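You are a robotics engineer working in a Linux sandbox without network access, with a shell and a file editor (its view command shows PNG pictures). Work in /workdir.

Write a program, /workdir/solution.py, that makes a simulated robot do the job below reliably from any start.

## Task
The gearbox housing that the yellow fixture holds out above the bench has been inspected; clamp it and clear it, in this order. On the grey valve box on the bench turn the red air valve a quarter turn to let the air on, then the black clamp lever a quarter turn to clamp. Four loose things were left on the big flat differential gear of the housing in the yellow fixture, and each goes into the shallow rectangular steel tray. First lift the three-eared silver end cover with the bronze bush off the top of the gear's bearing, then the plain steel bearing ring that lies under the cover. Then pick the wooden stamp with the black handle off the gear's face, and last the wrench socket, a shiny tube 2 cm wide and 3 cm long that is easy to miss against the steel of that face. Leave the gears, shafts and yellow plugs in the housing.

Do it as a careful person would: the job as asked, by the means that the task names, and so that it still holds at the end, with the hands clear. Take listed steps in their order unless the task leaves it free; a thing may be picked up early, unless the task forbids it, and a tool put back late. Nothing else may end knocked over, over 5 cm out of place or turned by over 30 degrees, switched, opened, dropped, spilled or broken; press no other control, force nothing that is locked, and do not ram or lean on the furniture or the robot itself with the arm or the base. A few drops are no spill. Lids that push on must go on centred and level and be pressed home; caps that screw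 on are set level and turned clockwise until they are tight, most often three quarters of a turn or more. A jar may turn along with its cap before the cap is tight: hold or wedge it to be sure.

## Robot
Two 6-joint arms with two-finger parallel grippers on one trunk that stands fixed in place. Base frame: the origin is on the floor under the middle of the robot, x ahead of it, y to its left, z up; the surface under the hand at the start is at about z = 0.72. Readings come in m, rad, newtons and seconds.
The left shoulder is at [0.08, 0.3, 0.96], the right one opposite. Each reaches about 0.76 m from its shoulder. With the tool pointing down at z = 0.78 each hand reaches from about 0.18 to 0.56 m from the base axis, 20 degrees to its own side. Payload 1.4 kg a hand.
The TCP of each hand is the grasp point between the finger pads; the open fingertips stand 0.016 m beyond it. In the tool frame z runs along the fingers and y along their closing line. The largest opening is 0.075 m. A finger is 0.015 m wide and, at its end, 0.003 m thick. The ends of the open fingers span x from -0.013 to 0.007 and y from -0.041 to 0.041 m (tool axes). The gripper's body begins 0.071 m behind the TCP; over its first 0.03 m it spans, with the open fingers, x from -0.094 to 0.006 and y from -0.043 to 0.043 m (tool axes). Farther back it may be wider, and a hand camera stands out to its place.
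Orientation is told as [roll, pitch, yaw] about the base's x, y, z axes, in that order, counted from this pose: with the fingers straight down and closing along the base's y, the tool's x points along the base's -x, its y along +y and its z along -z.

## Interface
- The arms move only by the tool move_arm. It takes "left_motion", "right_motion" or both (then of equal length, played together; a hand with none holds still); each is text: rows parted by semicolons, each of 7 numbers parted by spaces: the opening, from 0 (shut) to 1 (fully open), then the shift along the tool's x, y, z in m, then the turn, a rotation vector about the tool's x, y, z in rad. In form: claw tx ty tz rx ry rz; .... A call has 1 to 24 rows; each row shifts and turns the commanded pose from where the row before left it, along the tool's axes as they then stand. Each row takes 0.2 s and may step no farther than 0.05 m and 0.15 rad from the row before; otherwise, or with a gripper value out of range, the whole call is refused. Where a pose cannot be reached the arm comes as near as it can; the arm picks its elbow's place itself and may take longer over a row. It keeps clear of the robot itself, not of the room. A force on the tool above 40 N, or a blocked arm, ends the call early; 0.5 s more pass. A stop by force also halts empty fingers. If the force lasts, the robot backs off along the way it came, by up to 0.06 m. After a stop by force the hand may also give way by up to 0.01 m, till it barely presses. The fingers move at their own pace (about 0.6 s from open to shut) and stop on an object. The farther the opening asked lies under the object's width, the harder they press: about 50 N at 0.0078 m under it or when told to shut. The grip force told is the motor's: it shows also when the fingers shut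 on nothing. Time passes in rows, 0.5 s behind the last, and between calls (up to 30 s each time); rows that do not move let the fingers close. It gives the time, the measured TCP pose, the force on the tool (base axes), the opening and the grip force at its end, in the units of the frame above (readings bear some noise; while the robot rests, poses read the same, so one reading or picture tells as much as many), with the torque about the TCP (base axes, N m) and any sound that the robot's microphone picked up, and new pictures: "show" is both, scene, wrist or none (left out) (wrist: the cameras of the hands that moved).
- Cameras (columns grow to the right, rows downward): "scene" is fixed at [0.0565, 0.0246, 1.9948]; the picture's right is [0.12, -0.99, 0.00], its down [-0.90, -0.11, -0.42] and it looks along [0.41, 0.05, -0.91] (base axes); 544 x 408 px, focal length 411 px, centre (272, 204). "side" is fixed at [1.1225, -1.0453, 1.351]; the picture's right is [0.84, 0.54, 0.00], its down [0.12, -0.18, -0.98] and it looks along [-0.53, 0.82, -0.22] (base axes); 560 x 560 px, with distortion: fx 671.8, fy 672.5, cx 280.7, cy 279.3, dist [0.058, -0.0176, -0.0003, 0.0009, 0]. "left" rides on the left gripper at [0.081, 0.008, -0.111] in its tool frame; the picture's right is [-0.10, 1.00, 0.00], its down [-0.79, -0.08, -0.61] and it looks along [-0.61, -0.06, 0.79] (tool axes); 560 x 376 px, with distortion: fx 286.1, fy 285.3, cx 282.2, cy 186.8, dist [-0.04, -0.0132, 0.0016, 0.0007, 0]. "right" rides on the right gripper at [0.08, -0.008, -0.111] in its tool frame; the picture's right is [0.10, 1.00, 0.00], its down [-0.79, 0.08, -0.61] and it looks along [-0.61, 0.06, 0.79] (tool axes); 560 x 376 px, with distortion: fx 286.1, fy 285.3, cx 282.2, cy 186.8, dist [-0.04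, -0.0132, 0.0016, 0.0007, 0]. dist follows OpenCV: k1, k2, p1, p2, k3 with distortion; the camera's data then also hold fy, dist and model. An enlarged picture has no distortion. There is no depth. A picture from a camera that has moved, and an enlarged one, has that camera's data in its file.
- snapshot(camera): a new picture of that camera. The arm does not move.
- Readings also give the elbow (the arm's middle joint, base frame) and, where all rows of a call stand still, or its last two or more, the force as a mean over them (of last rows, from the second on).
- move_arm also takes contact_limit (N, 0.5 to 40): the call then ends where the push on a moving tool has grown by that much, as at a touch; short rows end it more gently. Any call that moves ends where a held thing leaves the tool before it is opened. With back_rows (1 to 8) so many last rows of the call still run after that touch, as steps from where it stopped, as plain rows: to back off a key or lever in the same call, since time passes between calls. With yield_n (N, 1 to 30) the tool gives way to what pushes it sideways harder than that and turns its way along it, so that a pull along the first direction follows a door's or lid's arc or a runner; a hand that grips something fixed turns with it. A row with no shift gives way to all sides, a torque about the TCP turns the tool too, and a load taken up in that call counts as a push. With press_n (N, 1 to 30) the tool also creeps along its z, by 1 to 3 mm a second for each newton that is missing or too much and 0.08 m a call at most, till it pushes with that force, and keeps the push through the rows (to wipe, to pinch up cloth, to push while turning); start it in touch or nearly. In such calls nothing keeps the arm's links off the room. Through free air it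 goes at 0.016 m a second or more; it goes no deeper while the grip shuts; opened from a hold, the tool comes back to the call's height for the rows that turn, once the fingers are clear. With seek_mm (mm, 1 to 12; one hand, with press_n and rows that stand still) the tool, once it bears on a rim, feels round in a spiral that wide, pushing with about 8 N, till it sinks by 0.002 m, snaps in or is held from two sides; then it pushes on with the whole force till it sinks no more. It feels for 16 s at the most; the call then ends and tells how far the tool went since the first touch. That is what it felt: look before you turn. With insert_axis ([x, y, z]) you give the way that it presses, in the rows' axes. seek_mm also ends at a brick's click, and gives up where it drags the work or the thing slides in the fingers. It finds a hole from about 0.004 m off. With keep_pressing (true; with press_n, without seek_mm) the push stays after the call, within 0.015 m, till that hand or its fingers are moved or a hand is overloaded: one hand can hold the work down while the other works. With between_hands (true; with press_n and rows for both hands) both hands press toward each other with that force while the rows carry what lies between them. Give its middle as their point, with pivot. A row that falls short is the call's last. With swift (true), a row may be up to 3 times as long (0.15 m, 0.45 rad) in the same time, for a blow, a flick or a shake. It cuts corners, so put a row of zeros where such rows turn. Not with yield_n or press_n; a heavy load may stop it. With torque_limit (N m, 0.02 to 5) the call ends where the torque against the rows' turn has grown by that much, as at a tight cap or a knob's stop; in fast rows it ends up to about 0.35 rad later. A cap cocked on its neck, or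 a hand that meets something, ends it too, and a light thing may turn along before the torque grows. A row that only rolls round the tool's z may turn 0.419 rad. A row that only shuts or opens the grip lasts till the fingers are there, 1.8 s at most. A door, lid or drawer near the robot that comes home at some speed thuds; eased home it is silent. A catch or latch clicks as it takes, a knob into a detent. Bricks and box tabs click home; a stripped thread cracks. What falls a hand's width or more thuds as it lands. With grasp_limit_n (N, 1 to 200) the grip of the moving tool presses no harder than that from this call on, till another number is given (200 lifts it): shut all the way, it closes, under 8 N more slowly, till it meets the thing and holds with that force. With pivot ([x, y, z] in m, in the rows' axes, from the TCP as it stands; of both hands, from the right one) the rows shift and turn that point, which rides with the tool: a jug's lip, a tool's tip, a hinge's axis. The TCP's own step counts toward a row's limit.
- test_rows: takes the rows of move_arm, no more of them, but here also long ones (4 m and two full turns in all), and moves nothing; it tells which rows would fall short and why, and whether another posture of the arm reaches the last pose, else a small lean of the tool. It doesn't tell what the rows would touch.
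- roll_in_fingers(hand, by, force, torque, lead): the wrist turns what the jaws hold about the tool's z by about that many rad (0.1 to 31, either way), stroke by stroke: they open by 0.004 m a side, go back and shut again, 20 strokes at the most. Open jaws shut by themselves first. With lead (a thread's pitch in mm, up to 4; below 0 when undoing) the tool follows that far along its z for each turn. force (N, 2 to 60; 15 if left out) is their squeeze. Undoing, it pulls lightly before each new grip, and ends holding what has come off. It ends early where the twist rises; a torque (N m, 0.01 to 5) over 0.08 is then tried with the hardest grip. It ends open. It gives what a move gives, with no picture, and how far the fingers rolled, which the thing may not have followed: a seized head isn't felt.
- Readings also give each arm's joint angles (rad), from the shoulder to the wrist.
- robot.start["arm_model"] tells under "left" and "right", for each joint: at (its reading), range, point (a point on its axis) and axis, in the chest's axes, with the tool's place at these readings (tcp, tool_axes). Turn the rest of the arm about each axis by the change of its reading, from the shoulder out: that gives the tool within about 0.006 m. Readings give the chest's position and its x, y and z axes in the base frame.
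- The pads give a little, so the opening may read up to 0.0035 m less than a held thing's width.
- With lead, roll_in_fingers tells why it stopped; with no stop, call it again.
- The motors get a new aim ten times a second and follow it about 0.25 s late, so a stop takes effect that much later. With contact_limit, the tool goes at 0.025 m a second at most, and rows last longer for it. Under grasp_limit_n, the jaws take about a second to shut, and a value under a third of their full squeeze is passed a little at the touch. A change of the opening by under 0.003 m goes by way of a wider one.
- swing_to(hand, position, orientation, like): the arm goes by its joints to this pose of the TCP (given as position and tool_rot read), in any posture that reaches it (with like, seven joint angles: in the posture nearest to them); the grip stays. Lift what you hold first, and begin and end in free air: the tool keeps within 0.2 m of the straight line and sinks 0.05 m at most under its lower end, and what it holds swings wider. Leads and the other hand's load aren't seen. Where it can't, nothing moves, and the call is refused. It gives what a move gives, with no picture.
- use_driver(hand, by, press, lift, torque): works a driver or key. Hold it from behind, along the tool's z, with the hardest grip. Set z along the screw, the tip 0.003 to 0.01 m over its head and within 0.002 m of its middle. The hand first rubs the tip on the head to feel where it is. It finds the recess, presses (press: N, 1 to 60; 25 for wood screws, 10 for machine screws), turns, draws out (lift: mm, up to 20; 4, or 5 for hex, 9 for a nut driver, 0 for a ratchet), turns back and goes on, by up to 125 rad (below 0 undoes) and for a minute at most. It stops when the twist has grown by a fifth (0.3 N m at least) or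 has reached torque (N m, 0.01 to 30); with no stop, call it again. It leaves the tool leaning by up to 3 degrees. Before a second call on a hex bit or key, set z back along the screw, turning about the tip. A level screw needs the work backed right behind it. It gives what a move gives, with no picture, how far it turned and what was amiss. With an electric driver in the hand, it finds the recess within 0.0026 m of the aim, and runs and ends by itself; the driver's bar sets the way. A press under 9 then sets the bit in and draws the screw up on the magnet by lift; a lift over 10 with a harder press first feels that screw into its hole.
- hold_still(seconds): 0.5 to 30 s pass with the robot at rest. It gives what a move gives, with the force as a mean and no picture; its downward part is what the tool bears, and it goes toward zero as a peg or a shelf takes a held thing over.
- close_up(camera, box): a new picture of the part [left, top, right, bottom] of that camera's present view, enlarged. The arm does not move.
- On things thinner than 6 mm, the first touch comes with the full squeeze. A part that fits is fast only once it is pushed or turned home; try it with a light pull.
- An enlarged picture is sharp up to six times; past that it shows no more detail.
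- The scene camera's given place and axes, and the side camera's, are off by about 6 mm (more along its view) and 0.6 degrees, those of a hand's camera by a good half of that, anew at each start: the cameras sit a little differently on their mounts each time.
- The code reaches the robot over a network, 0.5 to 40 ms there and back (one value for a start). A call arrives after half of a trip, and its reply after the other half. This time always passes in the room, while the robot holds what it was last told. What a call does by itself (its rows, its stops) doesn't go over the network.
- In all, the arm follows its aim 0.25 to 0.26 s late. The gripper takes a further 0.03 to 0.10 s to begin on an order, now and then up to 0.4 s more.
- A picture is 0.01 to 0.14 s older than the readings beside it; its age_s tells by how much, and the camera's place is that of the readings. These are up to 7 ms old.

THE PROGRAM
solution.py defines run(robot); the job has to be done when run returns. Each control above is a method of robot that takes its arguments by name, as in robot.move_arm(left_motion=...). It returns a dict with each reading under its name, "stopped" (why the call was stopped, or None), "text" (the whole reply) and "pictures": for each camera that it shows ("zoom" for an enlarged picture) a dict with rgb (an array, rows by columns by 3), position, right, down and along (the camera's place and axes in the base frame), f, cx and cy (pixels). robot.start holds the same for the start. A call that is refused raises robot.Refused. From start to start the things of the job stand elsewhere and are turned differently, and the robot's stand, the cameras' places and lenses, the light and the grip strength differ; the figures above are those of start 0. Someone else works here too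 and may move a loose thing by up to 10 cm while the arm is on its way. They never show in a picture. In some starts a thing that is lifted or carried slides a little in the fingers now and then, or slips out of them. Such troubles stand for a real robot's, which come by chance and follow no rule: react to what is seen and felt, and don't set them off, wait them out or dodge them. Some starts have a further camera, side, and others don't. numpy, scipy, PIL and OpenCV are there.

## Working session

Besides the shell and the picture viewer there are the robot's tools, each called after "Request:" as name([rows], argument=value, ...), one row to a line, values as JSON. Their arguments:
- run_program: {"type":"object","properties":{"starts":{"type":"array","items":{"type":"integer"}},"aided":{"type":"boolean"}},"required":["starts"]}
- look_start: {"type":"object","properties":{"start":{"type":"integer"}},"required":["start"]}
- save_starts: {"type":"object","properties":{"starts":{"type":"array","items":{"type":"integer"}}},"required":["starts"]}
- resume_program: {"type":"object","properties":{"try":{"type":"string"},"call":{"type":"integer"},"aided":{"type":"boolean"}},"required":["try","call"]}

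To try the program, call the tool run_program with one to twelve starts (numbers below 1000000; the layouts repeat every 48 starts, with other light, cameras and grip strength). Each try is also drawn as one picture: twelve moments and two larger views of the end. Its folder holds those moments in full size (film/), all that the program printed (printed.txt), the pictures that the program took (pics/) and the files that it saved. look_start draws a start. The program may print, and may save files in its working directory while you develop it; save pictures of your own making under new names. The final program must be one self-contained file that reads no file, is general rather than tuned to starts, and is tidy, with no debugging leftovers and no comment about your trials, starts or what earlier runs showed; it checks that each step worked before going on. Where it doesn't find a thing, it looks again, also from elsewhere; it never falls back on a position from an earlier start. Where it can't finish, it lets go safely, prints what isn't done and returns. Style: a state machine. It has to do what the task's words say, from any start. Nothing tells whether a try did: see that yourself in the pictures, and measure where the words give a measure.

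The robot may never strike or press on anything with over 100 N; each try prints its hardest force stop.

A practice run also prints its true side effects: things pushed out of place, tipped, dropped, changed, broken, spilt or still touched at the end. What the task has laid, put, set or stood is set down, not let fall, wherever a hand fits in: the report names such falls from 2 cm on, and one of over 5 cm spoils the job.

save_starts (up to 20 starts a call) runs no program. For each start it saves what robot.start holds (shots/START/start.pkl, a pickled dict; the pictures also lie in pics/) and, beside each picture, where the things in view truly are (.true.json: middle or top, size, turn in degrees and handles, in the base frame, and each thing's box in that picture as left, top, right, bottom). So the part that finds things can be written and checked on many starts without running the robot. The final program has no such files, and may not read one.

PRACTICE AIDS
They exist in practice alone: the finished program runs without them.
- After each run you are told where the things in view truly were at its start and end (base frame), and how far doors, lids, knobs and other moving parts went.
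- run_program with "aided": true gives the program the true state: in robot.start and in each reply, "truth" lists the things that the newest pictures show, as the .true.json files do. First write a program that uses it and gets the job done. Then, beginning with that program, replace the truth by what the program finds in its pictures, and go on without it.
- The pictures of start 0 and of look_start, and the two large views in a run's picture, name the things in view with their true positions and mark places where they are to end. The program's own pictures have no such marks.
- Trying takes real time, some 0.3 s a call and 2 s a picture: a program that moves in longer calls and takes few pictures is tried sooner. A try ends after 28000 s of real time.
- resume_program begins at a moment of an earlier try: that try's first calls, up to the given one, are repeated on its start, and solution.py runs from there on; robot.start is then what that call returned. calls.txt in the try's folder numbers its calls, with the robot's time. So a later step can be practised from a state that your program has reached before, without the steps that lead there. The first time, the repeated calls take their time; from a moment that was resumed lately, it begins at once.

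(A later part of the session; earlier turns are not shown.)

```bash
cd /workdir; cat src/30_vision.py
```

```text
# ---------------------------------------------------------------- pictures and model fitting

class View:
    """A picture without distortion, and the pinhole camera that took it."""

    def __init__(self, picture):
        self.eye = np.array(picture['position'], float)
        self.axes = squared(np.stack([picture[k] for k in ('right', 'down', 'along')], 1))
        self.f = float(picture['f'])
        self.centre = np.array([picture['cx'], picture['cy']]) - 0.5
        self.rgb = np.ascontiguousarray(picture['rgb'])
        self.size = np.array(self.rgb.shape[1::-1])
        if picture.get('dist') is not None:
            ideal = np.array([[self.f, 0, self.centre[0]], [0, self.f, self.centre[1]], [0, 0, 1]])
            real = ideal.copy()
            real[1, 1] = picture.get('fy', self.f)
            maps = cv2.initUndistortRectifyMap(real, np.array(picture['dist'], float), None, ideal,
                                               tuple(self.size), cv2.CV_32FC1)
            self.rgb = cv2.remap(self.rgb, *maps, cv2.INTER_CUBIC, borderMode=cv2.BORDER_REPLICATE)
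        self.tone = np.log(self.rgb.astype(np.float32) + 15)
        self.tone -= np.median(self.tone - self.tone.mean(2, keepdims=True), axis=(0, 1)) + np.median(self.tone)
        self.maps = {}

    def placed(self, pose):
        view = copy.copy(self)
        view.eye, view.axes = pose
        return view

    def pixels(self, points):
        local = (points - self.eye) @ self.axes
        return self.centre + self.f * local[..., :2] / np.maximum(local[..., 2:], 1e-3)

    def on_plane(self, pixels, z):
        rays = np.concatenate([(pixels - self.centre) / self.f, np.ones_like(pixels[..., :1])], -1) @ self.axes.T
        return self.eye + rays * (z - self.eye[2]) / rays[..., 2:]

    def shows(self, points, border=2):
        pixels = self.pixels(points)
        return ((pixels > border) & (pixels < self.size - 1 - border)).all(-1)

    def edge_map(self, blur):
        """Edge strength, evened out over the picture, as a vector at twice the edge's angle."""
        if blur not in self.maps:
            tone = cv2.GaussianBlur(self.tone, (0, 0), 1.0)
            du, dv = cv2.Sobel(tone, -1, 1, 0) / 8, cv2.Sobel(tone, -1, 0, 1) / 8
            power = (du * du + dv * dv).mean(2)
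            scale = cv2.GaussianBlur(power, (0, 0), 2.5) + 0.5 * power + 0.012 ** 2
            field = np.dstack([(dv * dv - du * du).mean(2) / scale, (-2 * du * dv).mean(2) / scale])
            self.maps[blur] = cv2.GaussianBlur(field, (0, 0), blur) if blur else field
        return self.maps[blur]

    def tint_map(self, tint):
        """From 0 to 1: how much each pixel has that colour."""
        if tint not in self.maps:
            red, green, blue = cv2.split(cv2.GaussianBlur(self.tone, (0, 0), 0.7))
            self.maps[tint] = {
                'tan': np.exp(-((red - green - 0.19) / 0.12) ** 2 - ((green - blue - 0.42) / 0.24) ** 2),
                'red': np.clip((red - green - np.abs(green - blue) - 0.15) / 0.3, 0, 1),
                'black': np.clip((-np.maximum(red, blue) - 0.15) / 0.5, 0, 1)}[tint]
        return self.maps[tint]


class Sketch:
    """What a view would show of some things, to be scored for many trial moves of them at once."""

    def __init__(self, view, things, others=(), border=4, most=600):
        pairs, tints, spots = map(np.concatenate, zip(*(thing.sketch(view, 2.5) for thing in things)))
        free = view.shows(pairs[:, 0], border)
        for thing in (*things, *others):
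            free[free] = ~thing.hides(pairs[free, 0], view.eye)
        _, apart = np.unique(view.pixels(pairs[free, 0]) // 3 @ [1, 10000], return_index=True)
        kept = np.nonzero(free)[0][np.sort(apart)][::len(apart) // most + 1]
        self.view, self.pairs = view, pairs[kept]
        self.spots = {tint: spots[kept][tints[kept] == tint] for tint in sorted(set(tints[kept]) - {None})}

    def scores(self, turns, shifts, blur=0):
        """Edge and tint scores when the things' points p go to turn @ p + shift."""
        view = self.view
        matrices = np.float32(view.axes.T @ turns)
        offsets = np.float32((shifts - view.eye) @ view.axes)[..., None]

        def project(points):
            local = matrices @ np.float32(points.T) + offsets
            scale = np.float32(view.f) / np.maximum(local[:, 2], 1e-3)
            return local[:, 0] * scale + np.float32(view.centre[0]), local[:, 1] * scale + np.float32(view.centre[1])

        if not len(self.pairs):
            return np.zeros((2, len(turns)))
        (u, v), (du, dv) = project(self.pairs[:, 0]), project(self.pairs[:, 1])
        du, dv = du - u, dv - v
        field = cv2.remap(view.edge_map(blur), u, v, cv2.INTER_LINEAR)
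        edges = (field[..., 0] * (du * du - dv * dv) + field[..., 1] * 2 * du * dv) / (du * du + dv * dv + 1e-9)
        tints = [cv2.remap(view.tint_map(tint), *project(spots), cv2.INTER_LINEAR).mean(1)
                 for tint, spots in self.spots.items()]
        return np.array([edges.mean(1), np.mean(tints, axis=0) if tints else np.zeros(len(turns))])

    def information(self, pivot):
        """How firmly the edges pin down a shift and a turn about the pivot: an inverse covariance."""
        points = self.pairs[:, 0]
        pixels = self.view.pixels(points)
        across = (self.view.pixels(self.pairs[:, 1]) - pixels)[:, ::-1] * [1, -1]
        across /= np.linalg.norm(across, axis=1, keepdims=True) + 1e-9
        moves = [*np.eye(3), *(np.cross(axis, points - pivot) for axis in np.eye(3))]
        slopes = np.array([((self.view.pixels(points + 1e-5 * move) - pixels) * across).sum(1) for move in moves]) * 1e5
        return 5 * slopes @ slopes.T / len(points)


class Fit:
    """The rigid move of sketched things that their views bear out best, found by differential evolution.

    The move is a shift (m) and a turn (rad) about the pivot; the columns of `spread` span the likely moves."""

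    def __init__(self, sketches, pivot, spread, samples=2000, pull=0.02, allowed=None):
        self.sketches, self.pivot, self.spread = sketches, np.array(pivot, float), np.array(spread, float)
        self.pull, self.allowed, self.free = pull, allowed, self.spread.any(axis=0)
        random = np.random.default_rng(0)
        pool = random.uniform(-1, 1, (samples, 6))
        if allowed:
            pool = pool[allowed(self.pivot + pool @ self.spread[:3].T)]
        merits = np.concatenate([self.merits(part, 2.5) for part in np.array_split(pool, samples // 500 + 1)])
        size = 120 if samples > 1000 else 50
        pool = pool[np.argsort(-merits)[:size]]
        for blur, rounds, leaders in ((2.5, 12, size // 2), (1.2, 12, size // 4), (0, 22, size // 10)):
            merits = self.merits(pool, blur)
            for _ in range(rounds):
                leader = pool[random.choice(np.argsort(-merits)[:leaders], size)]
                stride = random.uniform(0.2, 0.9, (size, 1))
                near = np.argsort(np.linalg.norm((leader[:, None] - pool) * self.free, axis=2), axis=1)
                a, b = pool[near[np.arange(size), random.integers(0, size // 4, (2, size))]]
                trials = leader + stride * (a - b) + random.normal(0, 0.004 * (blur + 0.3), (size, 6))
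                trials = np.clip(trials, -1.5, 1.5)
                gains = self.merits(trials, blur)
                better = gains > merits
                pool[better], merits[better] = trials[better], gains[better]
        best = pool[merits.argmax()][None]
        self.move = self.spread @ best[0]
        (self.turn,), (self.shift,) = self.moves(best)
        self.edges, self.tint = np.mean([s.scores(*self.moves(best))[:, 0] for s in sketches], axis=0)

    def moves(self, trials):
        turns = Rotation.from_rotvec(trials @ self.spread[3:].T).as_matrix()
        return turns, self.pivot - turns @ self.pivot + trials @ self.spread[:3].T

    def merits(self, trials, blur):
        edges, tints = np.mean([s.scores(*self.moves(trials), blur) for s in self.sketches], axis=0)
        merits = edges + (0.05 + 0.1 * blur) * tints - self.pull * trials ** 2 @ self.free
        if self.allowed:
            merits -= ~self.allowed(self.pivot + trials @ self.spread[:3].T)
        return merits

    def carried(self, thing):
        return Thing(thing.shape, self.turn @ thing.at + self.shift, thing.yaw + bearing(self.turn[:, 0]))

    def undone(self, pose):
        """A camera's or hand's pose, moved the other way, so that the things may stay where they are."""
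        return Pose(self.shift, self.turn).inward(pose)


def seek(views, things, reach, swing=0.0, others=(), samples=2000, allowed=None):
    """The things, slid together by up to reach (m) and turned by up to swing (deg) to fit the views, and the fit."""
    for narrow in (False, True):
        spread = np.r_[np.broadcast_to(reach, 2), 0, 0, 0, math.radians(swing)]
        if narrow:
            spread = np.minimum(spread, [0.004, 0.004, 0, 0, 0, 0.08])
        sketches = [Sketch(view, things, others, *((4, 600) if narrow else (-999, 150))) for view in views]
        fit = Fit(sketches, things[0].at, np.diag(spread), 500 if narrow else samples, 0.005, allowed)
        things = [fit.carried(thing) for thing in things]
    return things, fit


def blobs(view, tint, z):
    """Where the patches of a tint lie, if they are at height z; the largest first."""
    _, _, stats, middles = cv2.connectedComponentsWithStats(np.uint8(view.tint_map(tint) > 0.5))
    areas = stats[1:, cv2.CC_STAT_AREA]
    return [view.on_plane(middles[1 + k], z) for k in np.argsort(-areas)[:8] if areas[k] >= 8]


def odd_spot(view, gear, others):
    """Where a small upright thing breaks the circles of the gear's turned face, and how clearly."""
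    radii = np.arange(0.057, 0.0895, 0.001)
    face = (gear.at + np.array([level(angle) for angle in np.arange(0, 360, 0.75)])[:, None] * radii[:, None]
            + UP * np.interp(radii, [0.062, 0.065], [0.0095, 0.0005])[:, None])
    tone = cv2.remap(cv2.GaussianBlur(view.tone, (0, 0), 0.8), np.float32(view.pixels(face)), None, cv2.INTER_LINEAR)
    steps = np.abs(2 * tone - np.roll(tone, 2, 0) - np.roll(tone, -2, 0)).mean(2)
    steps = np.clip(steps / np.maximum(np.median(steps, axis=0), np.median(steps) + 1e-4) - 2, 0, 4)
    face = face.reshape(-1, 3)
    hidden = np.any([thing.hides(face, view.eye) for thing in (gear, *others)], axis=0)
    steps[cv2.dilate(np.uint8(hidden).reshape(steps.shape), np.ones((9, 7))) > 0] = 0
    slopes, grid = (view.eye - face) / (view.eye - face)[:, 2:], np.arange(-0.1005, 0.101, 0.001)
    votes = [np.histogram2d(*(face - gear.at + slopes * (z - face[:, 2:])).T[:2], grid, weights=steps.ravel())[0]
             for z in gear.at[2] + np.linspace(0.004, 0.024, 5)]
    votes = cv2.GaussianBlur(np.mean(votes, axis=0), (0, 0), 5)
    return gear.at + np.r_[grid[list(np.unravel_index(votes.argmax(), votes.shape))] + 0.0005, 0], votes.max()
```

```bash
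cd /workdir; cat src/40_arm.py
```

```text
# ---------------------------------------------------------------- the arms

class Trouble(Exception):
    """A step did not work out."""


class Chain:
    """The joints of one arm, to tell beforehand which poses it reaches."""

    def __init__(self, start, side):
        model = start['arm_model'][side]
        chest, origin = np.array(start['chest axes'], float).T, np.array(start['chest position'], float)
        self.free = [k for k, (low, high) in enumerate(model['range']) if high > low]
        self.at = np.array(model['at'])[self.free]
        self.low, self.high = np.array(model['range'])[self.free].T + [[0.04], [-0.04]]
        self.points = np.array(model['point'])[self.free] @ chest.T + origin
        self.axes = np.array(model['axis'])[self.free] @ chest.T
        self.tool = Pose(chest @ model['tcp'] + origin, squared(chest @ np.array(model['tool_axes']).T))
        self.shoulder = self.points[1]

    def forward(self, angles):
        """The tool's pose and its Jacobian."""
        turn, shift, points, axes = np.eye(3), np.zeros(3), [], []
        for point, axis, change in zip(self.points, self.axes, angles - self.at):
            points.append(turn @ point + shift)
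            axes.append(turn @ axis)
            joint = rot(axis * change)
            turn, shift = turn @ joint, turn @ (point - joint @ point) + shift
        tool = Pose(turn @ self.tool.at + shift, turn @ self.tool.axes)
        return tool, np.vstack([np.cross(axes, tool.at - np.array(points)).T, np.transpose(axes)])

    def solve(self, pose, bend, slack=0.0):
        """The nearest joint readings with the elbow's at `bend` or more, and whether they give the pose."""
        angles, low, scale = self.at, np.r_[self.low[:2], bend, self.low[3:]], np.repeat([1, 0.2], 3)
        for _ in range(25):
            tool, jacobian = self.forward(angles + slack)
            miss = np.r_[pose.at - tool.at, cv2.Rodrigues(pose.axes @ tool.axes.T)[0].ravel()] * scale
            if np.linalg.norm(miss) < 5e-4:
                return angles, True
            jacobian *= scale[:, None]
            step = jacobian.T @ np.linalg.solve(jacobian @ jacobian.T + 1e-5 * np.eye(6), miss)
            angles = np.clip(angles + step / max(1, np.abs(step).max() / 0.4), low, self.high)
        return angles, False


class Belief:
    """A Kalman filter for how a hand truly stands at one site.

    It holds how far each joint is off its reading, and how far the site is off where the scene camera puts it."""
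    SPREAD = np.r_[np.radians([0.8, 0.8, 1.0, 4.0, 1.5, 1.2]), 0.007, 0.007, 0.005]
    DRIFT = np.r_[np.radians([0.07, 0.07, 0.1, 0.3, 0.25, 0.25]), 0.0005, 0.0005, 0.0005]

    def __init__(self):
        self.error, self.doubt, self.angles = np.zeros(9), np.diag(self.SPREAD ** 2), None

    def drift(self, angles):
        if self.angles is not None:
            self.doubt += np.diag(self.DRIFT ** 2) * (1 + 6 * np.linalg.norm(angles - self.angles))
        self.angles = angles

    def learn(self, jacobian, move, information):
        expected = jacobian @ self.doubt @ jacobian.T
        gain = self.doubt @ jacobian.T @ np.linalg.inv(expected)
        self.error += gain @ move
        self.doubt -= gain @ (expected - np.linalg.inv(np.linalg.inv(expected) + information)) @ gain.T


class Hand:
    """One arm. Its poses are true ones: the readings plus an error that the hand's camera measures."""

    def __init__(self, robot, side):
        self.robot, self.side, self.reply = robot, side, robot.start
        self.outward = 1 if side == 'left' else -1
        self.chain = Chain(robot.start, side)
        self.home = self.command = self.reading()
        self.claw, self.laden = 1.0, False
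        self.site, self.beliefs = None, collections.defaultdict(Belief)
        self.mount = self.find_mount(View(robot.start['pictures'][side]))

    def find_mount(self, view):
        """Where the camera sits on the hand, from its picture of the open fingers."""
        view = view.placed(self.reading().inward(Pose(view.eye, view.axes)))
        fit = Fit([Sketch(view, [Thing(OPEN_FINGERS, np.zeros(3))])], view.eye, 0.013 * np.eye(6), 3000)
        return fit.undone(Pose(view.eye, view.axes)) if fit.edges > 0.35 else Pose(view.eye, view.axes)

    def reading(self):
        turn = Rotation.from_euler('xyz', self.reply[self.side + '_tool_rot']).as_matrix()
        return Pose(np.array(self.reply[self.side + '_position'], float), turn @ TOOL_DOWN)

    def angles(self):
        return np.array(self.reply[self.side + '_joint angles'])[self.chain.free]

    def error_at(self, angles):
        """The tool's true pose at some joint readings, in the axes of the pose that is read there."""
        error = self.beliefs[self.site].error
        true = self.chain.forward(angles + error[:6])[0]
        return self.chain.forward(angles)[0].inward(Pose(true.at + error[6:], true.axes))

    def pose(self):
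        return self.reading().outward(self.error_at(self.angles()))

    def solve(self, pose):
        error = self.beliefs[self.site].error
        return self.chain.solve(Pose(pose.at - error[6:], pose.axes), 0.5, error[:6])

    def as_read(self, pose):
        return pose.outward(self.error_at(self.solve(pose)[0]).inward(Pose(np.zeros(3), np.eye(3))))

    def width(self):
        return self.reply[self.side + '_grip_width']

    def lag(self):
        return np.linalg.norm(self.command.at - self.reading().at)

    def force(self):
        return np.array(self.reply[self.side + '_contact_force'])

    def reaches(self, *poses):
        return all(self.solve(pose)[1] for pose in poses)

    def within_reach(self, command):
        """A commanded pose, with the fingers as much flatter as keeps the elbow from straightening."""
        poses = [Pose(command.at, command.axes @ rot([0, -tilt, 0])) for tilt in np.arange(0, 0.35, 0.01)]
        return next((pose for pose in poses if self.chain.solve(pose, 0.42)[1]), command)

    def heading_to(self, point):
        return bearing(point - self.chain.shoulder)

    def steepest(self, at, heading, dips):
        """The pose at a point with the first of the dips that the arm can take."""
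        poses = [Pose(at, attitude(heading, dip)) for dip in dips]
        return next((pose for pose in poses if self.reaches(pose)), poses[-1])

    def send(self, rows, **options):
        """Play rows. Gives how many of them ran, since a row that is out of reach ends the call."""
        text = '; '.join(' '.join('%.5f' % value for value in (self.claw, *row)) for row in rows)
        self.reply = self.robot.move_arm(**{self.side + '_motion': text}, **options)
        stopped, short = self.reply['stopped'], re.search(r'out of reach.*?row (\d+)', self.reply['text'])
        for row in rows:
            self.command = self.command.outward(Pose(row[:3], rot(row[3:])))
        sagging = self.laden and self.lag() < 0.06
        if stopped or short:
            self.command = self.reading()
        if stopped and not (sagging and 'blocked' in stopped):
            raise Trouble('the %s arm %s' % (self.side, stopped))
        return int(short[1]) if short else len(rows)

    def steps(self, goals, pace):
        """Poses on straight lines from the commanded one through the goals, starting and ending gently."""
        knots = [self.command, *goals]
        turns = [rotvec(a.axes.T @ b.axes) for a, b in zip(knots, goals)]
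        run = np.cumsum([0] + [max(np.linalg.norm(b.at - a.at), np.linalg.norm(turn) / 3, 1e-6)
                               for a, b, turn in zip(knots, goals, turns)])
        count = math.ceil(run[-1] / pace) + 1
        strides = np.minimum(np.minimum(np.arange(count), np.arange(count)[::-1]) + 1, 2)
        places = np.interp(np.cumsum(strides) / strides.sum() * run[-1], run, np.arange(len(knots)))
        return [Pose(knots[k].at + (place - k) * (knots[k + 1].at - knots[k].at),
                     knots[k].axes @ rot((place - k) * turns[k]))
                for place, k in zip(places, np.minimum(places.astype(int), len(turns) - 1))]

    def follow(self, goals, pace, lead=0.03, **options):
        """Go through the goals, leading the command by what the soft joints now trail it, up to lead (m)."""
        reading = self.reading()
        lag = np.r_[self.command.at - reading.at, rotvec(self.command.axes @ reading.axes.T)]
        lag *= min(1.0, lead / (np.linalg.norm(lag[:3]) + 1e-9))
        poses = self.steps([self.within_reach(Pose(goal.at + lag[:3], rot(lag[3:]) @ goal.axes))
                            for goal in map(self.as_read, goals)], pace)
        for _ in range(8):
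            rows = [before.inward(pose) for before, pose in zip([self.command, *poses], poses[:24])]
            poses = poses[self.send([np.r_[row.at, rotvec(row.axes)] for row in rows], **options):]
            if not poses:
                return
            poses = self.steps(poses[1:] or poses, pace)
        raise Trouble('the way is beyond the reach of the %s arm' % self.side)

    def travel(self, *goals, **options):
        self.follow(goals, 0.035, **options)

    def creep(self, *goals, **options):
        self.follow(goals, 0.008, **options)

    def miss(self, goal):
        return np.linalg.norm(goal.at - self.pose().at)

    def open_to(self, width, **options):
        self.claw = min(width / FULL_OPENING, 1.0)
        self.send(np.zeros((3, 6)), **options)

    def look(self):
        self.reply = self.robot.hold_still(seconds=0.5)
        picture = self.robot.snapshot(camera=self.side)['pictures'][self.side]
        return View(picture).placed(self.pose().outward(self.mount))

    def register(self, things, others=()):
        """Look at known things, which others may hide, and learn the hand's error from them. Gives the view."""
        view, belief = self.look(), self.beliefs[self.site]
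        first = belief.angles is None
        belief.drift(self.angles())
        jacobian = np.c_[self.chain.forward(self.angles())[1], np.eye(6, 3)]
        spread = 2.5 * np.linalg.cholesky(jacobian @ belief.doubt @ jacobian.T)
        start = pose = self.pose()
        for share, samples, border, most in ((1, 30000, -50, 200) if first else (1, 4000, -5, 200), (0.3, 1000, 4, 600)):
            sketch = Sketch(view.placed(pose.outward(self.mount)), things, others, border, most)
            fit = Fit([sketch], pose.at, share * spread, samples, 0.02 * share)
            pose = fit.undone(pose)
        if fit.edges < (0.24 if first else 0.2):
            del self.beliefs[self.site]
            raise Trouble('the %s hand does not recognise what is before it' % self.side)
        belief.learn(jacobian, np.r_[pose.at - start.at, rotvec(pose.axes @ start.axes.T)], sketch.information(pose.at))
        return view.placed(self.pose().outward(self.mount))

    def outline(self, opening):
        """Balls (centres in the tool's axes, radii) that stand for the fingers, the body and the camera."""
        balls = [(x, side * (opening * 500 + y), z, 1.5)
                 for z, upper, thick in FINGER_SECTIONS for side in (1, -1)
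                 for x, y in ((3.5, 1.5), (3.5, thick - 1.5), (upper / 2, thick - 1.5), (upper + 1.5, 1.5))]
        balls += [(x, y, z, 6) for x in (0, -45, -88) for y in (-50, -25, 0, 25, 50) for z in (-72, -100)]
        balls += [(-40, 0, z, 40) for z in (-140, -180, -220)]
        balls += [(x, 8 * self.outward, -115, radius) for x, radius in ((20, 9), (38, 9), (56, 9), (81, 15))]
        balls = np.array(balls) / 1000.0
        return balls[:, :3], balls[:, 3]

    def clearance(self, at, axes, opening, obstacles):
        """The least gap between the hand and the obstacles, for one tool position or many."""
        centres, radii = self.outline(opening)
        points = np.asarray(at)[..., None, :] + centres @ axes.T
        return np.min([(thing.distance(points) - radii).min(-1) for thing in obstacles], axis=0)
```

```bash
cd /workdir; cat src/50_job.py
```

```text
# ---------------------------------------------------------------- the job

class Lever(NamedTuple):
    name: str
    sense: int   # 1 if it is turned anticlockwise, -1 if clockwise
    stop: float  # where it points when turned, in degrees from the valve box's x axis


LEVERS = [Lever('red air valve', 1, 0), Lever('black clamp lever', -1, -90)]


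class Part:
    """A loose thing to be cleared, and how to hold it: all lengths in metres."""

    def __init__(self, name, shape, hold, opening, width, radius, corner):
        self.name, self.shape = name, shape
        self.hold = hold        # height above its foot at which the fingers cross its axis
        self.opening = opening  # of the jaws as they come in
        self.width = width      # of the jaws when they hold it
        self.radius = radius    # of the room it needs in the tray
        self.corner = corner    # of the tray that it goes to
        self.thing = None       # where it stands now
        self.done = False


class Job:
    """A state machine: each state does one step, checks it, and returns the next state."""

    def __init__(self, robot):
        self.robot = robot
        self.hands = [Hand(robot, 'left'), Hand(robot, 'right')]
        self.scene = View(robot.start['pictures']['scene'])
        self.cover = Part('end cover', COVER, 0.0165, 0.069, 0.054, 0.047, (1, 1))
        self.ring = Part('bearing ring', RING, 0.010, 0.075, 0.067, 0.035, (-1, -1))
        self.stamp = Part('stamp', STAMP, 0.052, 0.050, 0.024, 0.028, (1, -1))
        self.socket = Part('socket', SOCKET, 0.020, 0.042, 0.021, 0.012, (-1, 1))
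        self.parts = [self.cover, self.ring, self.stamp, self.socket]
        self.turned = []
        self.gear = self.box = self.tray = self.levers = None
        self.hand = self.turner = self.picker = self.grip = self.corners = None

    # ---- looking

    def overview(self):
        self.scene = View(self.robot.snapshot(camera='scene')['pictures']['scene'])
        return self.scene

    def close_up(self, point, radius):
        half = radius * self.scene.f / np.linalg.norm(point - self.scene.eye) * self.scene.size / self.scene.size[1]
        corner = np.clip(self.scene.pixels(point) - half, 0, self.scene.size - 2 * half)
        box = [int(value) for value in (*corner, *(corner + 2 * half))]
        return View(self.robot.close_up(camera='scene', box=box)['pictures']['zoom'])

    def find_box(self):
        found = []
        for blob in blobs(self.scene, 'red', BENCH_Z + BOX_HEIGHT + 0.025):
            box = Thing(VALVE_BOX, blob - UP * 0.025)
            things = [box, Thing(lever('red'), box.at, -90), Thing(lever('black'), box.world(BLACK_PIVOT))]
            found.append(seek([self.scene], things, 0.035, 100, samples=5000))
        things, fit = max(found, key=lambda pair: pair[1].edges, default=(None, None))
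        if not found or fit.edges < 0.3:
            raise Trouble('the valve box is not in sight')
        (self.box, *self.levers), _ = seek([self.close_up(things[0].world([0.02, -0.09, 0]), 0.16)], things, 0.008, 8)

    def find_gear(self):
        at = np.array([0.6, 0.0, FACE_Z])
        things = [Thing(GEAR, at), Thing(RING, at + UP * SEAT), Thing(COVER, at + UP * (SEAT + 0.016))]
        (gear, ring, cover), fit = seek([self.scene], things, (0.3, 0.6), samples=40000)
        if fit.edges < 0.2:
            raise Trouble('the gear is not in sight')
        view = self.close_up(gear.at, 0.17)
        (gear, self.ring.thing, self.cover.thing), _ = seek([view], [gear, ring, cover], 0.006, samples=1000)
        (housing,), _ = seek([view], [Thing(HOUSING, gear.at, self.box.yaw)], 0.002, 10, [gear], 1000)
        self.gear = Thing(GEAR + HOUSING, gear.at, housing.yaw)

    def find_tray(self):
        """Near where it was seen last, or else anywhere on the bench."""
        searches = [(self.tray, 0.12, 20000)] if self.tray else []
        for guess, reach, samples in searches + [(Thing(TRAY, [0.42, 0, BENCH_Z]), (0.3, 0.6), 100000)]:
            (tray,), fit = seek([self.scene], [guess], reach, 90, samples=samples)
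            if fit.edges > 0.3:
                return self.move_tray(tray)
        raise Trouble('the tray is not in sight')

    def move_tray(self, tray):
        """What lies in the tray has gone along with it."""
        if self.tray:
            tray.yaw = self.tray.yaw + wrap(2 * (tray.yaw - self.tray.yaw)) / 2
            for part in self.parts:
                if part.done:
                    part.thing = Thing(part.shape, tray.world(self.tray.local(part.thing.at)),
                                       part.thing.yaw + tray.yaw - self.tray.yaw)
        self.tray = tray

    def on_gear(self, *but):
        return [self.gear] + [p.thing for p in self.parts if p.thing and not p.done and p not in but]

    def find_on_gear(self, part, view):
        """Whether a close-up shows the part on the gear: where it was last, or else anywhere on the face."""
        others = self.on_gear(part, self.socket)
        if part is self.socket:
            at, clearness = odd_spot(view, self.gear, others[1:])
            part.thing = Thing(SOCKET, at)
            return clearness > 1.2

        def on_face(points):
            return np.abs(np.linalg.norm(points - self.gear.at, axis=1) - 0.078) < 0.016

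        guess = part.thing
        for _ in range(2):
            if guess:
                (thing,), fit = seek([view], [guess], 0.008, 15 * (part is self.stamp), others)
                if fit.edges > 0.36:
                    part.thing = thing
                    return True
            if part is self.stamp:
                (guess,), _ = seek([view], [Thing(STAMP, self.gear.at)], 0.094, 90, samples=200000, allowed=on_face)
        return False

    # ---- ways

    def part(self):
        return next((part for part in self.parts if not part.done), None)

    def before_gear(self, z):
        """A pose in the free column of air between the robot and the housing."""
        heading = self.picker.heading_to(self.gear.at)
        at = self.gear.at - level(heading) * np.interp(z, [1.15, 1.27], [0.26, 0.23])
        dip = np.interp(z, [0.93, 1.27], [60, 30])
        return self.picker.steepest(np.r_[at[:2], z], heading, dip + np.array([0, -4, 6, -8, 12, -12, -16]))

    def above_tray(self):
        heading = self.picker.heading_to(self.tray.at)
        return self.picker.steepest(self.tray.at - level(heading) * 0.02 + UP * 0.15, heading, (62, 56, 70, 50, 78, 44))

    def plan_grip(self, part):
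        """The reachable way to hold a part that leaves the most room round the fingers and the camera."""
        hand, middle = self.picker, part.thing.at + UP * part.hold
        straight, plans = hand.heading_to(middle), []
        for swing, short in itertools.product(range(-60, 61, 3), (SHORT - 0.002, SHORT + 0.002)):
            for dip in range(0, 46, 2):
                pose = Pose(middle, attitude(straight + swing, dip)).moved(back=short)
                if not hand.reaches(pose.moved(up=0.003)):
                    break
                way = np.array([pose.moved(back, back / 3).at for back in (0, 0.012, 0.024, 0.04)])
                gap = min(hand.clearance(way, pose.axes, part.opening, [thing]).min() for thing in self.on_gear(part))
                if gap > -0.003:
                    merit = min(gap, 0.008) - short + 1e-4 * dip + 7e-4 * min(dip, 12) - 5e-5 * abs(swing)
                    plans.append((merit, pose))
        if not plans:
            raise Trouble('there is no room to take the %s' % part.name)
        return max(plans, key=lambda plan: plan[0])[1]

    def plan_place(self, part):
        """The reachable pose, towards the part's corner of the tray, that leaves room round the part and the hand."""
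        hand, tray = self.picker, self.tray
        straight = hand.heading_to(tray.at)
        if self.corners is None:
            self.corners = np.sign(level(straight) @ spin(tray.yaw))[:2]
        laid = [Thing(TRAY_WALLS, tray.at, tray.yaw)] + [p.thing for p in self.parts if p.done]
        obstacles = laid + [self.box, *self.levers, SHOULDERS]
        spots = np.array([(x, y, TRAY_FLOOR) for x in np.arange(-0.06, 0.061, 0.006)
                          for y in np.arange(-0.08, 0.081, 0.008)])
        room = np.min([thing.distance(tray.world(spots) + UP * 0.005) for thing in laid], axis=0) - part.radius
        merits = np.minimum(room, 0.012) + 0.06 * spots[:, :2] @ (self.corners * part.corner)
        best = np.argsort(-merits)[:25]
        plans = []
        for swing, dip in itertools.product(range(-45, 46, 15), range(28, 85, 4)):
            axes = attitude(straight + swing, dip)
            centres, radii = hand.outline(part.opening)
            hang = -((centres + [0, 0, -SHORT]) @ axes[2] - radii)
            height = max(part.hold, hang[:-4].max())
            if height - hang[-4:].max() > 0.003:
                places = tray.world(spots[best]) + UP * height - axes[:, 2] * SHORT
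                gaps = hand.clearance(places, axes, part.opening, obstacles)
                plans += [(merit + min(gap, 0.008) - 2e-4 * dip - 3e-5 * abs(swing), Pose(at, axes))
                          for merit, gap, at in zip(merits[best], gaps, places)]
        for _, pose in sorted(plans, key=lambda plan: -plan[0])[:800]:
            if hand.reaches(pose, pose.moved(up=0.06)):
                return pose
        raise Trouble('the tray is out of reach')

    def holding(self, part):
        return abs(self.picker.width() - part.width) < 0.007

    # ---- states

    def survey(self):
        self.find_box()
        self.find_gear()
        self.find_tray()
        self.turner, self.picker = (min(self.hands, key=lambda hand: np.linalg.norm(hand.chain.shoulder - at))
                                    for at in (self.box.world(BLACK_PIVOT / 2), self.gear.at))
        return self.view_levers

    def above_levers(self):
        middle = self.box.world(BLACK_PIVOT / 2)
        heading = self.turner.heading_to(middle)
        return self.turner.steepest(middle - level(heading) * 0.08 + UP * 0.115, heading, (62, 58, 54, 50, 46, 42))

    def view_levers(self):
        """See how far the lever that is next has been turned."""
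        hand = self.hand = self.turner
        hand.site = 'levers'
        hand.claw = 0.0
        hand.travel(self.above_levers(), lead=0.0)
        view = hand.register([self.box])
        index = len(self.turned)
        home = Thing(self.levers[index].shape, self.levers[index].at, self.box.yaw + LEVERS[index].stop)
        (self.levers[index],), fit = seek([view], [home], 0.0, 95)
        if fit.tint < 0.3:
            raise Trouble('the %s is not in sight' % LEVERS[index].name)
        if abs(wrap(self.levers[index].yaw - home.yaw)) > 3:
            return self.turn_lever
        self.turned.append(LEVERS[index])
        return self.turn_lever if len(self.turned) < len(LEVERS) else self.leave_levers

    def turn_lever(self):
        """Push the next lever round to its stop with the shut fingers."""
        hand, handle, (_, sense, stop) = self.turner, self.levers[len(self.turned)], LEVERS[len(self.turned)]
        home = Thing(handle.shape, handle.at, self.box.yaw + stop)
        heading = hand.heading_to(handle.at)
        axes = hand.steepest(handle.at + level(heading) * 0.05 + UP * 0.05, heading, (66, 62, 58, 54, 50, 46)).axes
        angles = handle.yaw + sense * np.arange(-60, sense * wrap(home.yaw - handle.yaw) + 10, 2)
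        arc = np.array([handle.at + level(angle) * 0.046 + UP * 0.009 - axes[:, 2] * 0.013 for angle in angles])
        first = max(np.argmax(hand.clearance(arc, axes, 0.0, [handle]) < 0.010) - 1, 0)
        last = first + np.argmax(hand.clearance(arc[first:], axes, 0.0, [home]) < 0.0) + 3
        self.stroke([Pose(at, axes) for at in arc[first:last + 1]])
        return self.view_levers

    def stroke(self, way):
        """Push along a way until its end, a firm stop, or a lever that snaps free; then rise."""
        hand, places = self.turner, np.array([pose.at for pose in way])
        hand.travel(way[0].moved(up=0.065))
        hand.creep(way[0].moved(up=0.04))
        hand.creep(way[0])
        for _ in range(30):
            gaps = np.linalg.norm((places - hand.pose().at)[:, :2], axis=1)
            left = len(way) - 1 - gaps.argmin()
            if left == 0 or gaps.min() > 0.010 or hand.lag() > (0.028 if left < 12 else 0.088):
                break
            hand.creep(way[min(gaps.argmin() + 6, len(way) - 1)], lead=0.09)
        hand.creep(hand.pose(), lead=0.0)
        hand.travel(hand.pose().moved(up=0.06), lead=0.0)

    def leave_levers(self):
        hand = self.turner
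        heading = hand.outward * 50
        hand.site = None
        hand.claw = 1.0
        if hand is not self.picker:
            hand.travel(Pose(hand.chain.shoulder + level(heading) * 0.3 + UP * 0.02, attitude(heading, 80)))
        return self.view_gear

    def view_gear(self):
        """Rise before the housing and find the parts that are still on the gear."""
        hand = self.hand = self.picker
        part = self.part()
        low = [self.before_gear(z) for z in (0.95, 1.1) if hand.pose().at[2] < z + 0.03]
        hand.site = 'gear'
        hand.claw = part.opening / FULL_OPENING
        hand.travel(*low, self.before_gear(1.27))
        self.overview()
        above = self.close_up(self.gear.at, 0.13)
        for other in (self.ring, self.stamp, self.socket) if self.cover.done else (self.cover, self.stamp):
            if not other.done and not self.find_on_gear(other, above) and other is part:
                raise Trouble('the %s is not on the gear' % part.name)
        self.register_gear()
        return self.approach

    def register_gear(self):
        return self.picker.register(self.on_gear(self.socket), self.on_gear(self.cover, self.ring, self.stamp)[1:])

    def approach(self):
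        """Come near in stages, with the camera above the housing's rim, and look at each."""
        hand, part = self.picker, self.part()
        self.grip = self.plan_grip(part)
        for back in (0.09, 0.055, 0.034):
            pose = self.grip.moved(back, back / 3)
            hand.follow([pose.moved(up=max(FACE_Z + 0.004 - pose.point(hand.mount.at)[2], 0))], back / 4)
            view = self.register_gear()
            if part is not self.socket and seek([view], [part.thing], 0.002, 0, self.on_gear(part), 500)[1].edges < 0.17:
                raise Trouble('the %s is not where it was' % part.name)
        return self.close_in

    def close_in(self):
        """Slide the open fingers round the part. Small corrections stick in the joints, so a miss starts afresh."""
        hand = self.picker
        hand.creep(self.grip.moved(0.018, 0.006))
        hand.creep(self.grip)
        down, aside, ahead = self.grip.inward(hand.pose()).at
        if abs(down) < 0.004 and abs(aside) < 0.004 and ahead > -0.003:
            return self.take
        hand.creep(self.grip.moved(0.05, 0.017))
        hand.creep(self.grip.moved(0.034, 0.011))
        return self.close_in

    def take(self):
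        hand, part = self.picker, self.part()
        hand.open_to(0.0)
        if not self.holding(part):
            raise Trouble('the fingers did not get the %s' % part.name)
        hand.laden = True
        start = hand.pose()
        for _ in range(3):
            if hand.pose().at[2] < start.at[2] + 0.02:
                hand.creep(start.moved(0.006, 0.027))
        hand.travel(start.moved(0.06, 0.04), start.moved(0.11, 0.05), self.before_gear(1.27))
        return self.carry

    def carry(self):
        hand, part = self.picker, self.part()
        hand.site = 'tray'
        hand.travel(self.before_gear(1.1), self.before_gear(0.95))
        self.overview()
        self.find_tray()
        hand.travel(self.above_tray())
        hand.register([self.tray, self.box, *self.levers])
        if not self.holding(part):
            raise Trouble('the %s has left the fingers' % part.name)
        return self.lay_down

    def lay_down(self):
        """Lower the part until its edge is down, then let it swing flat in a light grip."""
        hand, part = self.picker, self.part()
        place = self.plan_place(part)
        edge = part.radius * math.sin(math.radians(abs(dip_of(place.axes) - dip_of(self.grip.axes))))
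        hand.travel(place.moved(up=0.08))
        hand.register([self.tray, self.box, *self.levers])
        hand.creep(place.moved(up=0.06))
        hand.creep(place.moved(up=edge + 0.028))
        hand.creep(place.moved(up=edge))
        hand.creep(place, lead=0.0, grasp_limit_n=6)
        hand.laden = False
        hand.open_to(part.opening, grasp_limit_n=200)
        hand.creep(place.moved(back=0.01, up=0.035), lead=0.0)
        hand.travel(place.moved(back=0.03, up=0.09), self.above_tray())
        middle = place.point([0, 0, SHORT])
        turned = bearing(place.axes[:, 2]) - bearing(self.grip.axes[:, 2])
        guess = Thing(part.shape, np.r_[middle[:2], BENCH_Z + TRAY_FLOOR], part.thing.yaw + turned)
        view = hand.register([self.tray, self.box, *self.levers])
        (part.thing,), fit = seek([view], [guess], 0.03, 30 * (part is self.stamp))
        part.done = True
        return self.view_gear if self.part() else self.withdraw

    def withdraw(self):
        self.picker.site = None
        self.picker.claw = 1.0
        self.picker.travel(self.before_gear(0.95))

    def recover(self):
        """Back out of whatever the hand was at, and take the job up from what is left of it."""
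        hand = self.hand
        if self.picker is None:
            return self.survey
        if hand.site == 'gear' and np.linalg.norm((hand.pose().at - self.gear.at)[:2]) < 0.15:
            if not self.holding(self.part()):
                hand.open_to(self.part().opening)
            hand.creep(hand.pose().moved(0.02, 0.01), hand.pose().moved(0.08, 0.03), lead=0.0)
        elif hand.pose().at[2] < 0.85:
            hand.creep(hand.pose().moved(up=0.07), lead=0.0)
        if len(self.turned) < len(LEVERS):
            return self.view_levers
        hand.laden = self.part() and self.holding(self.part())
        return self.carry if hand.laden else self.view_gear

    def run(self):
        state, visits = self.survey, collections.Counter()
        while state:
            step = state.__name__, len(self.turned), self.part()
            visits[step] += 1
            if visits[step] > 6:
                break
            try:
                state = state()
            except (Trouble, self.robot.Refused) as trouble:
                print('Setback: %s.' % trouble)
                state = self.recover
        for left in [*LEVERS[len(self.turned):], *(part for part in self.parts if not part.done)]:
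            print('Not done: the %s.' % left.name)


def run(robot):
    Job(robot).run()
```

```bash
cd /workdir; cat mk.sh; cat dev/debug.py; cat dev/ed.py; ls dev runs exp; ls src
```

```text
#!/bin/sh
cd /workdir
if [ "$1" = final ]; then cat src/*.py > solution.py; else cat src/*.py dev/debug.py > solution.py; fi
python -m py_compile solution.py && wc -l solution.py


# ================================================================ development logging
import time as _time, traceback as _tb
np.set_printoptions(suppress=True, linewidth=220, precision=1)
_S = {'n': 0, 'truth': {}, 't0': _time.time(), 'job': None, 'sim': 0}
_NAMES = {id(COVER): 'bearing end cover', id(RING): 'bearing outer ring', id(STAMP): 'inspection stamp', id(SOCKET): 'socket', id(TRAY): 'steel drip tray'}

def _log(*a):
    with open('log.txt', 'a') as f: print('[%5.1f]' % _S['sim'], *a, file=f)
    if a[0] in ('  SOUND',) or a[0].startswith('END'): print('[%5.1f]' % _S['sim'], *[str(x)[:150] for x in a])

def _save(view, things, tag, others=()):
    _S['n'] += 1
    s = 2 if view.size[0] == 560 else 1.5
    im = cv2.resize(view.rgb, None, fx=s, fy=s, interpolation=cv2.INTER_CUBIC)
    for u, v in np.rint((view.pixels(Sketch(view, things, others, 0, 3000).pairs[:, 0]) + .5) * s - .5).astype(int):
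        im[v, max(u - 1, 0):u + 1] = (255, 0, 0)
    if view.size[0] == 560: im = im[::-1, ::-1].copy()
    cv2.putText(im, '%d %s' % (_S['n'], tag), (6, im.shape[0] - 8), 0, 0.7, (255, 255, 0), 2)
    cv2.imwrite('d%03d.jpg' % _S['n'], im[..., ::-1])
    return _S['n']

_fit = Fit.__init__
def _f(self, *a, **k):
    _fit(self, *a, **k); _S['fit'] = self
Fit.__init__ = _f

_seek = seek
def seek(views, things, *a, **k):
    out, fit = _seek(views, things, *a, **k)
    name = _NAMES.get(id(things[0].shape), 'other%d' % len(things[0].shape))
    n = [_save(v, out, name) for v in views if v.size[0] == 560 or v.f > 600]
    _log('  seek', name, n, 'at', out[0].at[:2] * 1000, 'yaw %.0f' % out[0].yaw, 'moved', (out[0].at - things[0].at)[:2] * 1000, 'e %.2f t %.2f' % (fit.edges, fit.tint))
    return out, fit

import pickle as _pk
_look = Hand.look
def _l(self):
    v = _look(self); _S['look'] = v; return v
Hand.look = _l
_odd = odd_spot
def odd_spot(*a):
    out = _odd(*a); _log('  odd_spot', out[0] * 1000, '%.2f' % out[1]); return out
_reg = Hand.register
def _err(h):
    p, r = h.pose(), h.reading()
    return (p.at - r.at) * 1000, np.degrees(rotvec(r.axes.T @ p.axes))
def _r(self, things, *a, **k):
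    prior = copy.deepcopy(self.beliefs[self.site]); view = None
    try:
        view = _reg(self, things, *a, **k)
    finally:
        f = _S['fit']; v = f.sketches[0].view; v = v.placed(f.undone(Pose(v.eye, v.axes)))
        n = _save(v, things, 'reg %s %.2f' % (self.site, f.edges))
        now = _err(self); post = self.beliefs[self.site]; self.beliefs[self.site] = prior; old = _err(self); self.beliefs[self.site] = post
        _log('  register', self.site, n, 'e %.2f' % f.edges, 'off', now[0], now[1], 'change', now[0] - old[0], now[1] - old[1], 'q', np.degrees(post.error[:6]), post.error[6:] * 1000)
        names = {id(globals()[k]): k for k in ('COVER', 'RING', 'STAMP', 'SOCKET', 'TRAY', 'VALVE_BOX')}
        _pk.dump(dict(n=n, site=self.site, side=self.side, jpg=cv2.imencode('.png', v.rgb)[1], f=v.f, centre=v.centre, eye=v.eye, axes=v.axes, mount=tuple(self.mount), laden=bool(self.laden),
                      reply={k: x for k, x in self.reply.items() if k.startswith(self.side)}, e=f.edges, truth=_S.get('raw'),
                      things=[(names.get(id(t.shape), 'gear' if len(t.shape) > 9 else t.shape[0].tint), t.at, t.yaw) for t in things]), open('look%03d.pkl' % n, 'wb'))
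    return view
Hand.register = _r

_follow = Hand.follow
def _s(self, goals, pace, *a, **k):
    _follow(self, goals, pace, *a, **k)
    _log('  move', goals[-1].at * 1000, 'dip %.0f' % dip_of(goals[-1].axes), 'miss', (goals[-1].at - self.pose().at) * 1000, 'lag', (self.command.at - self.reading().at) * 1000, 'w %.1f' % (self.width() * 1000), 'elbow', self.reply[self.side + '_joint angles'][3])
Hand.follow = _s

_send = Hand.send
def _se(self, rows, **k):
    try: return _send(self, rows, **k)
    finally:
        _S['sim'] = self.reply['time_s']; _S.setdefault('trace', []).append(0)
        if 'heard:' in self.reply['text']: _log('  heard', re.search('heard:.*', self.reply['text'])[0])
        if self.reply['stopped']: _log('  STOP', self.reply['stopped'])
        if 'out of reach' in self.reply['text']: _log('  STOP', re.search('out of reach.*', self.reply['text'])[0][40:])
        _r = self.reading()
        with open('moves.txt', 'a') as f: print('[%5.1f]' % _S['sim'], self.side, len(rows), 'cmd', self.command.at * 1000, 'read-cmd', (_r.at - self.command.at) * 1000, np.degrees(rotvec(_r.axes @ self.command.axes.T)), 'F', self.force(), 'w %.1f' % (self.width() * 1000), np.round(self.reply[self.side + '_joint angles'], 2).tolist(), repr([l for l in self.reply['text'].split('\n') if not l.startswith(('left_', 'right_', 'chest', 'time_s', 'left joints', 'right joints'))]), file=f)
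        if not np.any(rows): _log('  jaws', self.claw, self.width(), 'F', self.force())
Hand.send = _se

class _Robot:
    def __init__(self, r): self._r = r
    def __getattr__(self, k):
        f = getattr(self._r, k)
        if k not in ('snapshot', 'close_up'): return f
        def g(**kw):
            out = f(**kw)
            _S['raw'] = out.get('truth')
            for t in out.get('truth') or []:
                if t['name'] in list(_NAMES.values()) + ['red air valve', 'black clamp lever']:
                    c = np.array(t['centre']); old = _S['truth'].get(t['name'])
                    if old is None or np.linalg.norm(c - old) > 0.0015:
                        _log('    TRUTH', t['name'], c * 1000, t.get('yaw'), t.get('foot_top_z')); _S['truth'][t['name']] = c
            return out
        return g

def _wrap(name):
    f = getattr(Job, name)
    def g(self, *a):
        if not name.startswith('plan'): _log('STATE', name, getattr(self.part(), 'name', ''), 'real %.0f' % (_time.time() - _S['t0']))
        try: out = f(self, *a)
        except Trouble as e:
            _log('TROUBLE', e); raise
        if name.startswith('plan') and isinstance(out, Pose):
            obs = self.on_gear(a[0]) if name == 'plan_grip' else [Thing(TRAY_WALLS, self.tray.at, self.tray.yaw), self.box, SHOULDERS] + [p.thing for p in self.parts if p.done]
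            _log('  ' + name, out.at * 1000, 'heading %.0f dip %.0f' % (bearing(out.axes[:, 2]), -math.degrees(math.asin(out.axes[2, 2]))), 'gap %.1f' % (1000 * self.picker.clearance(out.at, out.axes, a[0].opening, obs)), 'local', self.tray.local(out.at) * 1000 if name == 'plan_place' else '')
        return out
    g.__name__ = name
    setattr(Job, name, g)
import inspect as _inspect
for _n, _m in list(vars(Job).items()):
    if _n.startswith('plan') or _n in ('survey', 'turn_lever', 'leave_levers', 'view_gear', 'approach', 'take', 'carry', 'lay_down', 'withdraw', 'recover', 'search', 'check_tray', 'fetch', 'give_up', 'check_lever', 'view_tray', 'view_levers', 'check_laid', 'inspect', 'let_go', 'close_in'): _wrap(_n)

_run = run
def run(robot):
    try: _run(_Robot(robot))
    except Trouble: pass
    except Exception: print(_tb.format_exc()[-500:]); _log(_tb.format_exc())
    _log('END real %.0f' % (_time.time() - _S['t0']))
def sub(f,a,b):
    f='/workdir/src/'+{'g':'10_geometry.py','s':'20_shapes.py','v':'30_vision.py','a':'40_arm.py','j':'50_job.py'}.get(f,f)
    s=open(f).read(); assert s.count(a)==1,(f,a,s.count(a)); open(f,'w').write(s.replace(a,b))
def between(f,a,z,b):
    f='/workdir/src/'+{'g':'10_geometry.py','s':'20_shapes.py','v':'30_vision.py','a':'40_arm.py','j':'50_job.py'}.get(f,f)
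    s=open(f).read(); assert s.count(a)==1,(f,a,s.count(a)); i=s.index(a); k=s.index(z,i+1); open(f,'w').write(s[:i]+b+s[k:])
dev:
base.py
debug.py
e1.py
e2.py
e3.py
e4.py
e5.py
e6.py
ed.py
f1.py
f2.py
f3.py
far.py
fk.py
g1.py
g2.py
jl.py
jl2.py
k2.py
kin.py
lib.py
rad.py
s1.py
s2.py
sh.py
t1.py
t2.py
t3.py
t4.py
t5.py
t6.py
t7.py
util.py

exp:
consts8.py
e_joint.py
e_joint2.py
e_probe.py

runs:
002_start1
005_start0
006_start0
007_start0
008_start0
009_start0
009_start2
009_start34
009_start6
009_start8
010_start0
010_start15
010_start34
011_start0
012_start0
013_start0
013_start15
013_start8
014_start8
015_start8
016_start8
017_start15
017_start3
017_start4
017_start8
018_start15
019_start0
019_start15
020_start0
020_start15
021_start4
022_start4
023_start4
023_start8
024_start0
024_start4
024_start8
025_start4
026_start4
027_start4
028_start4
029_start8
030_start8
10_geometry.py
20_shapes.py
30_vision.py
40_arm.py
50_job.py
```

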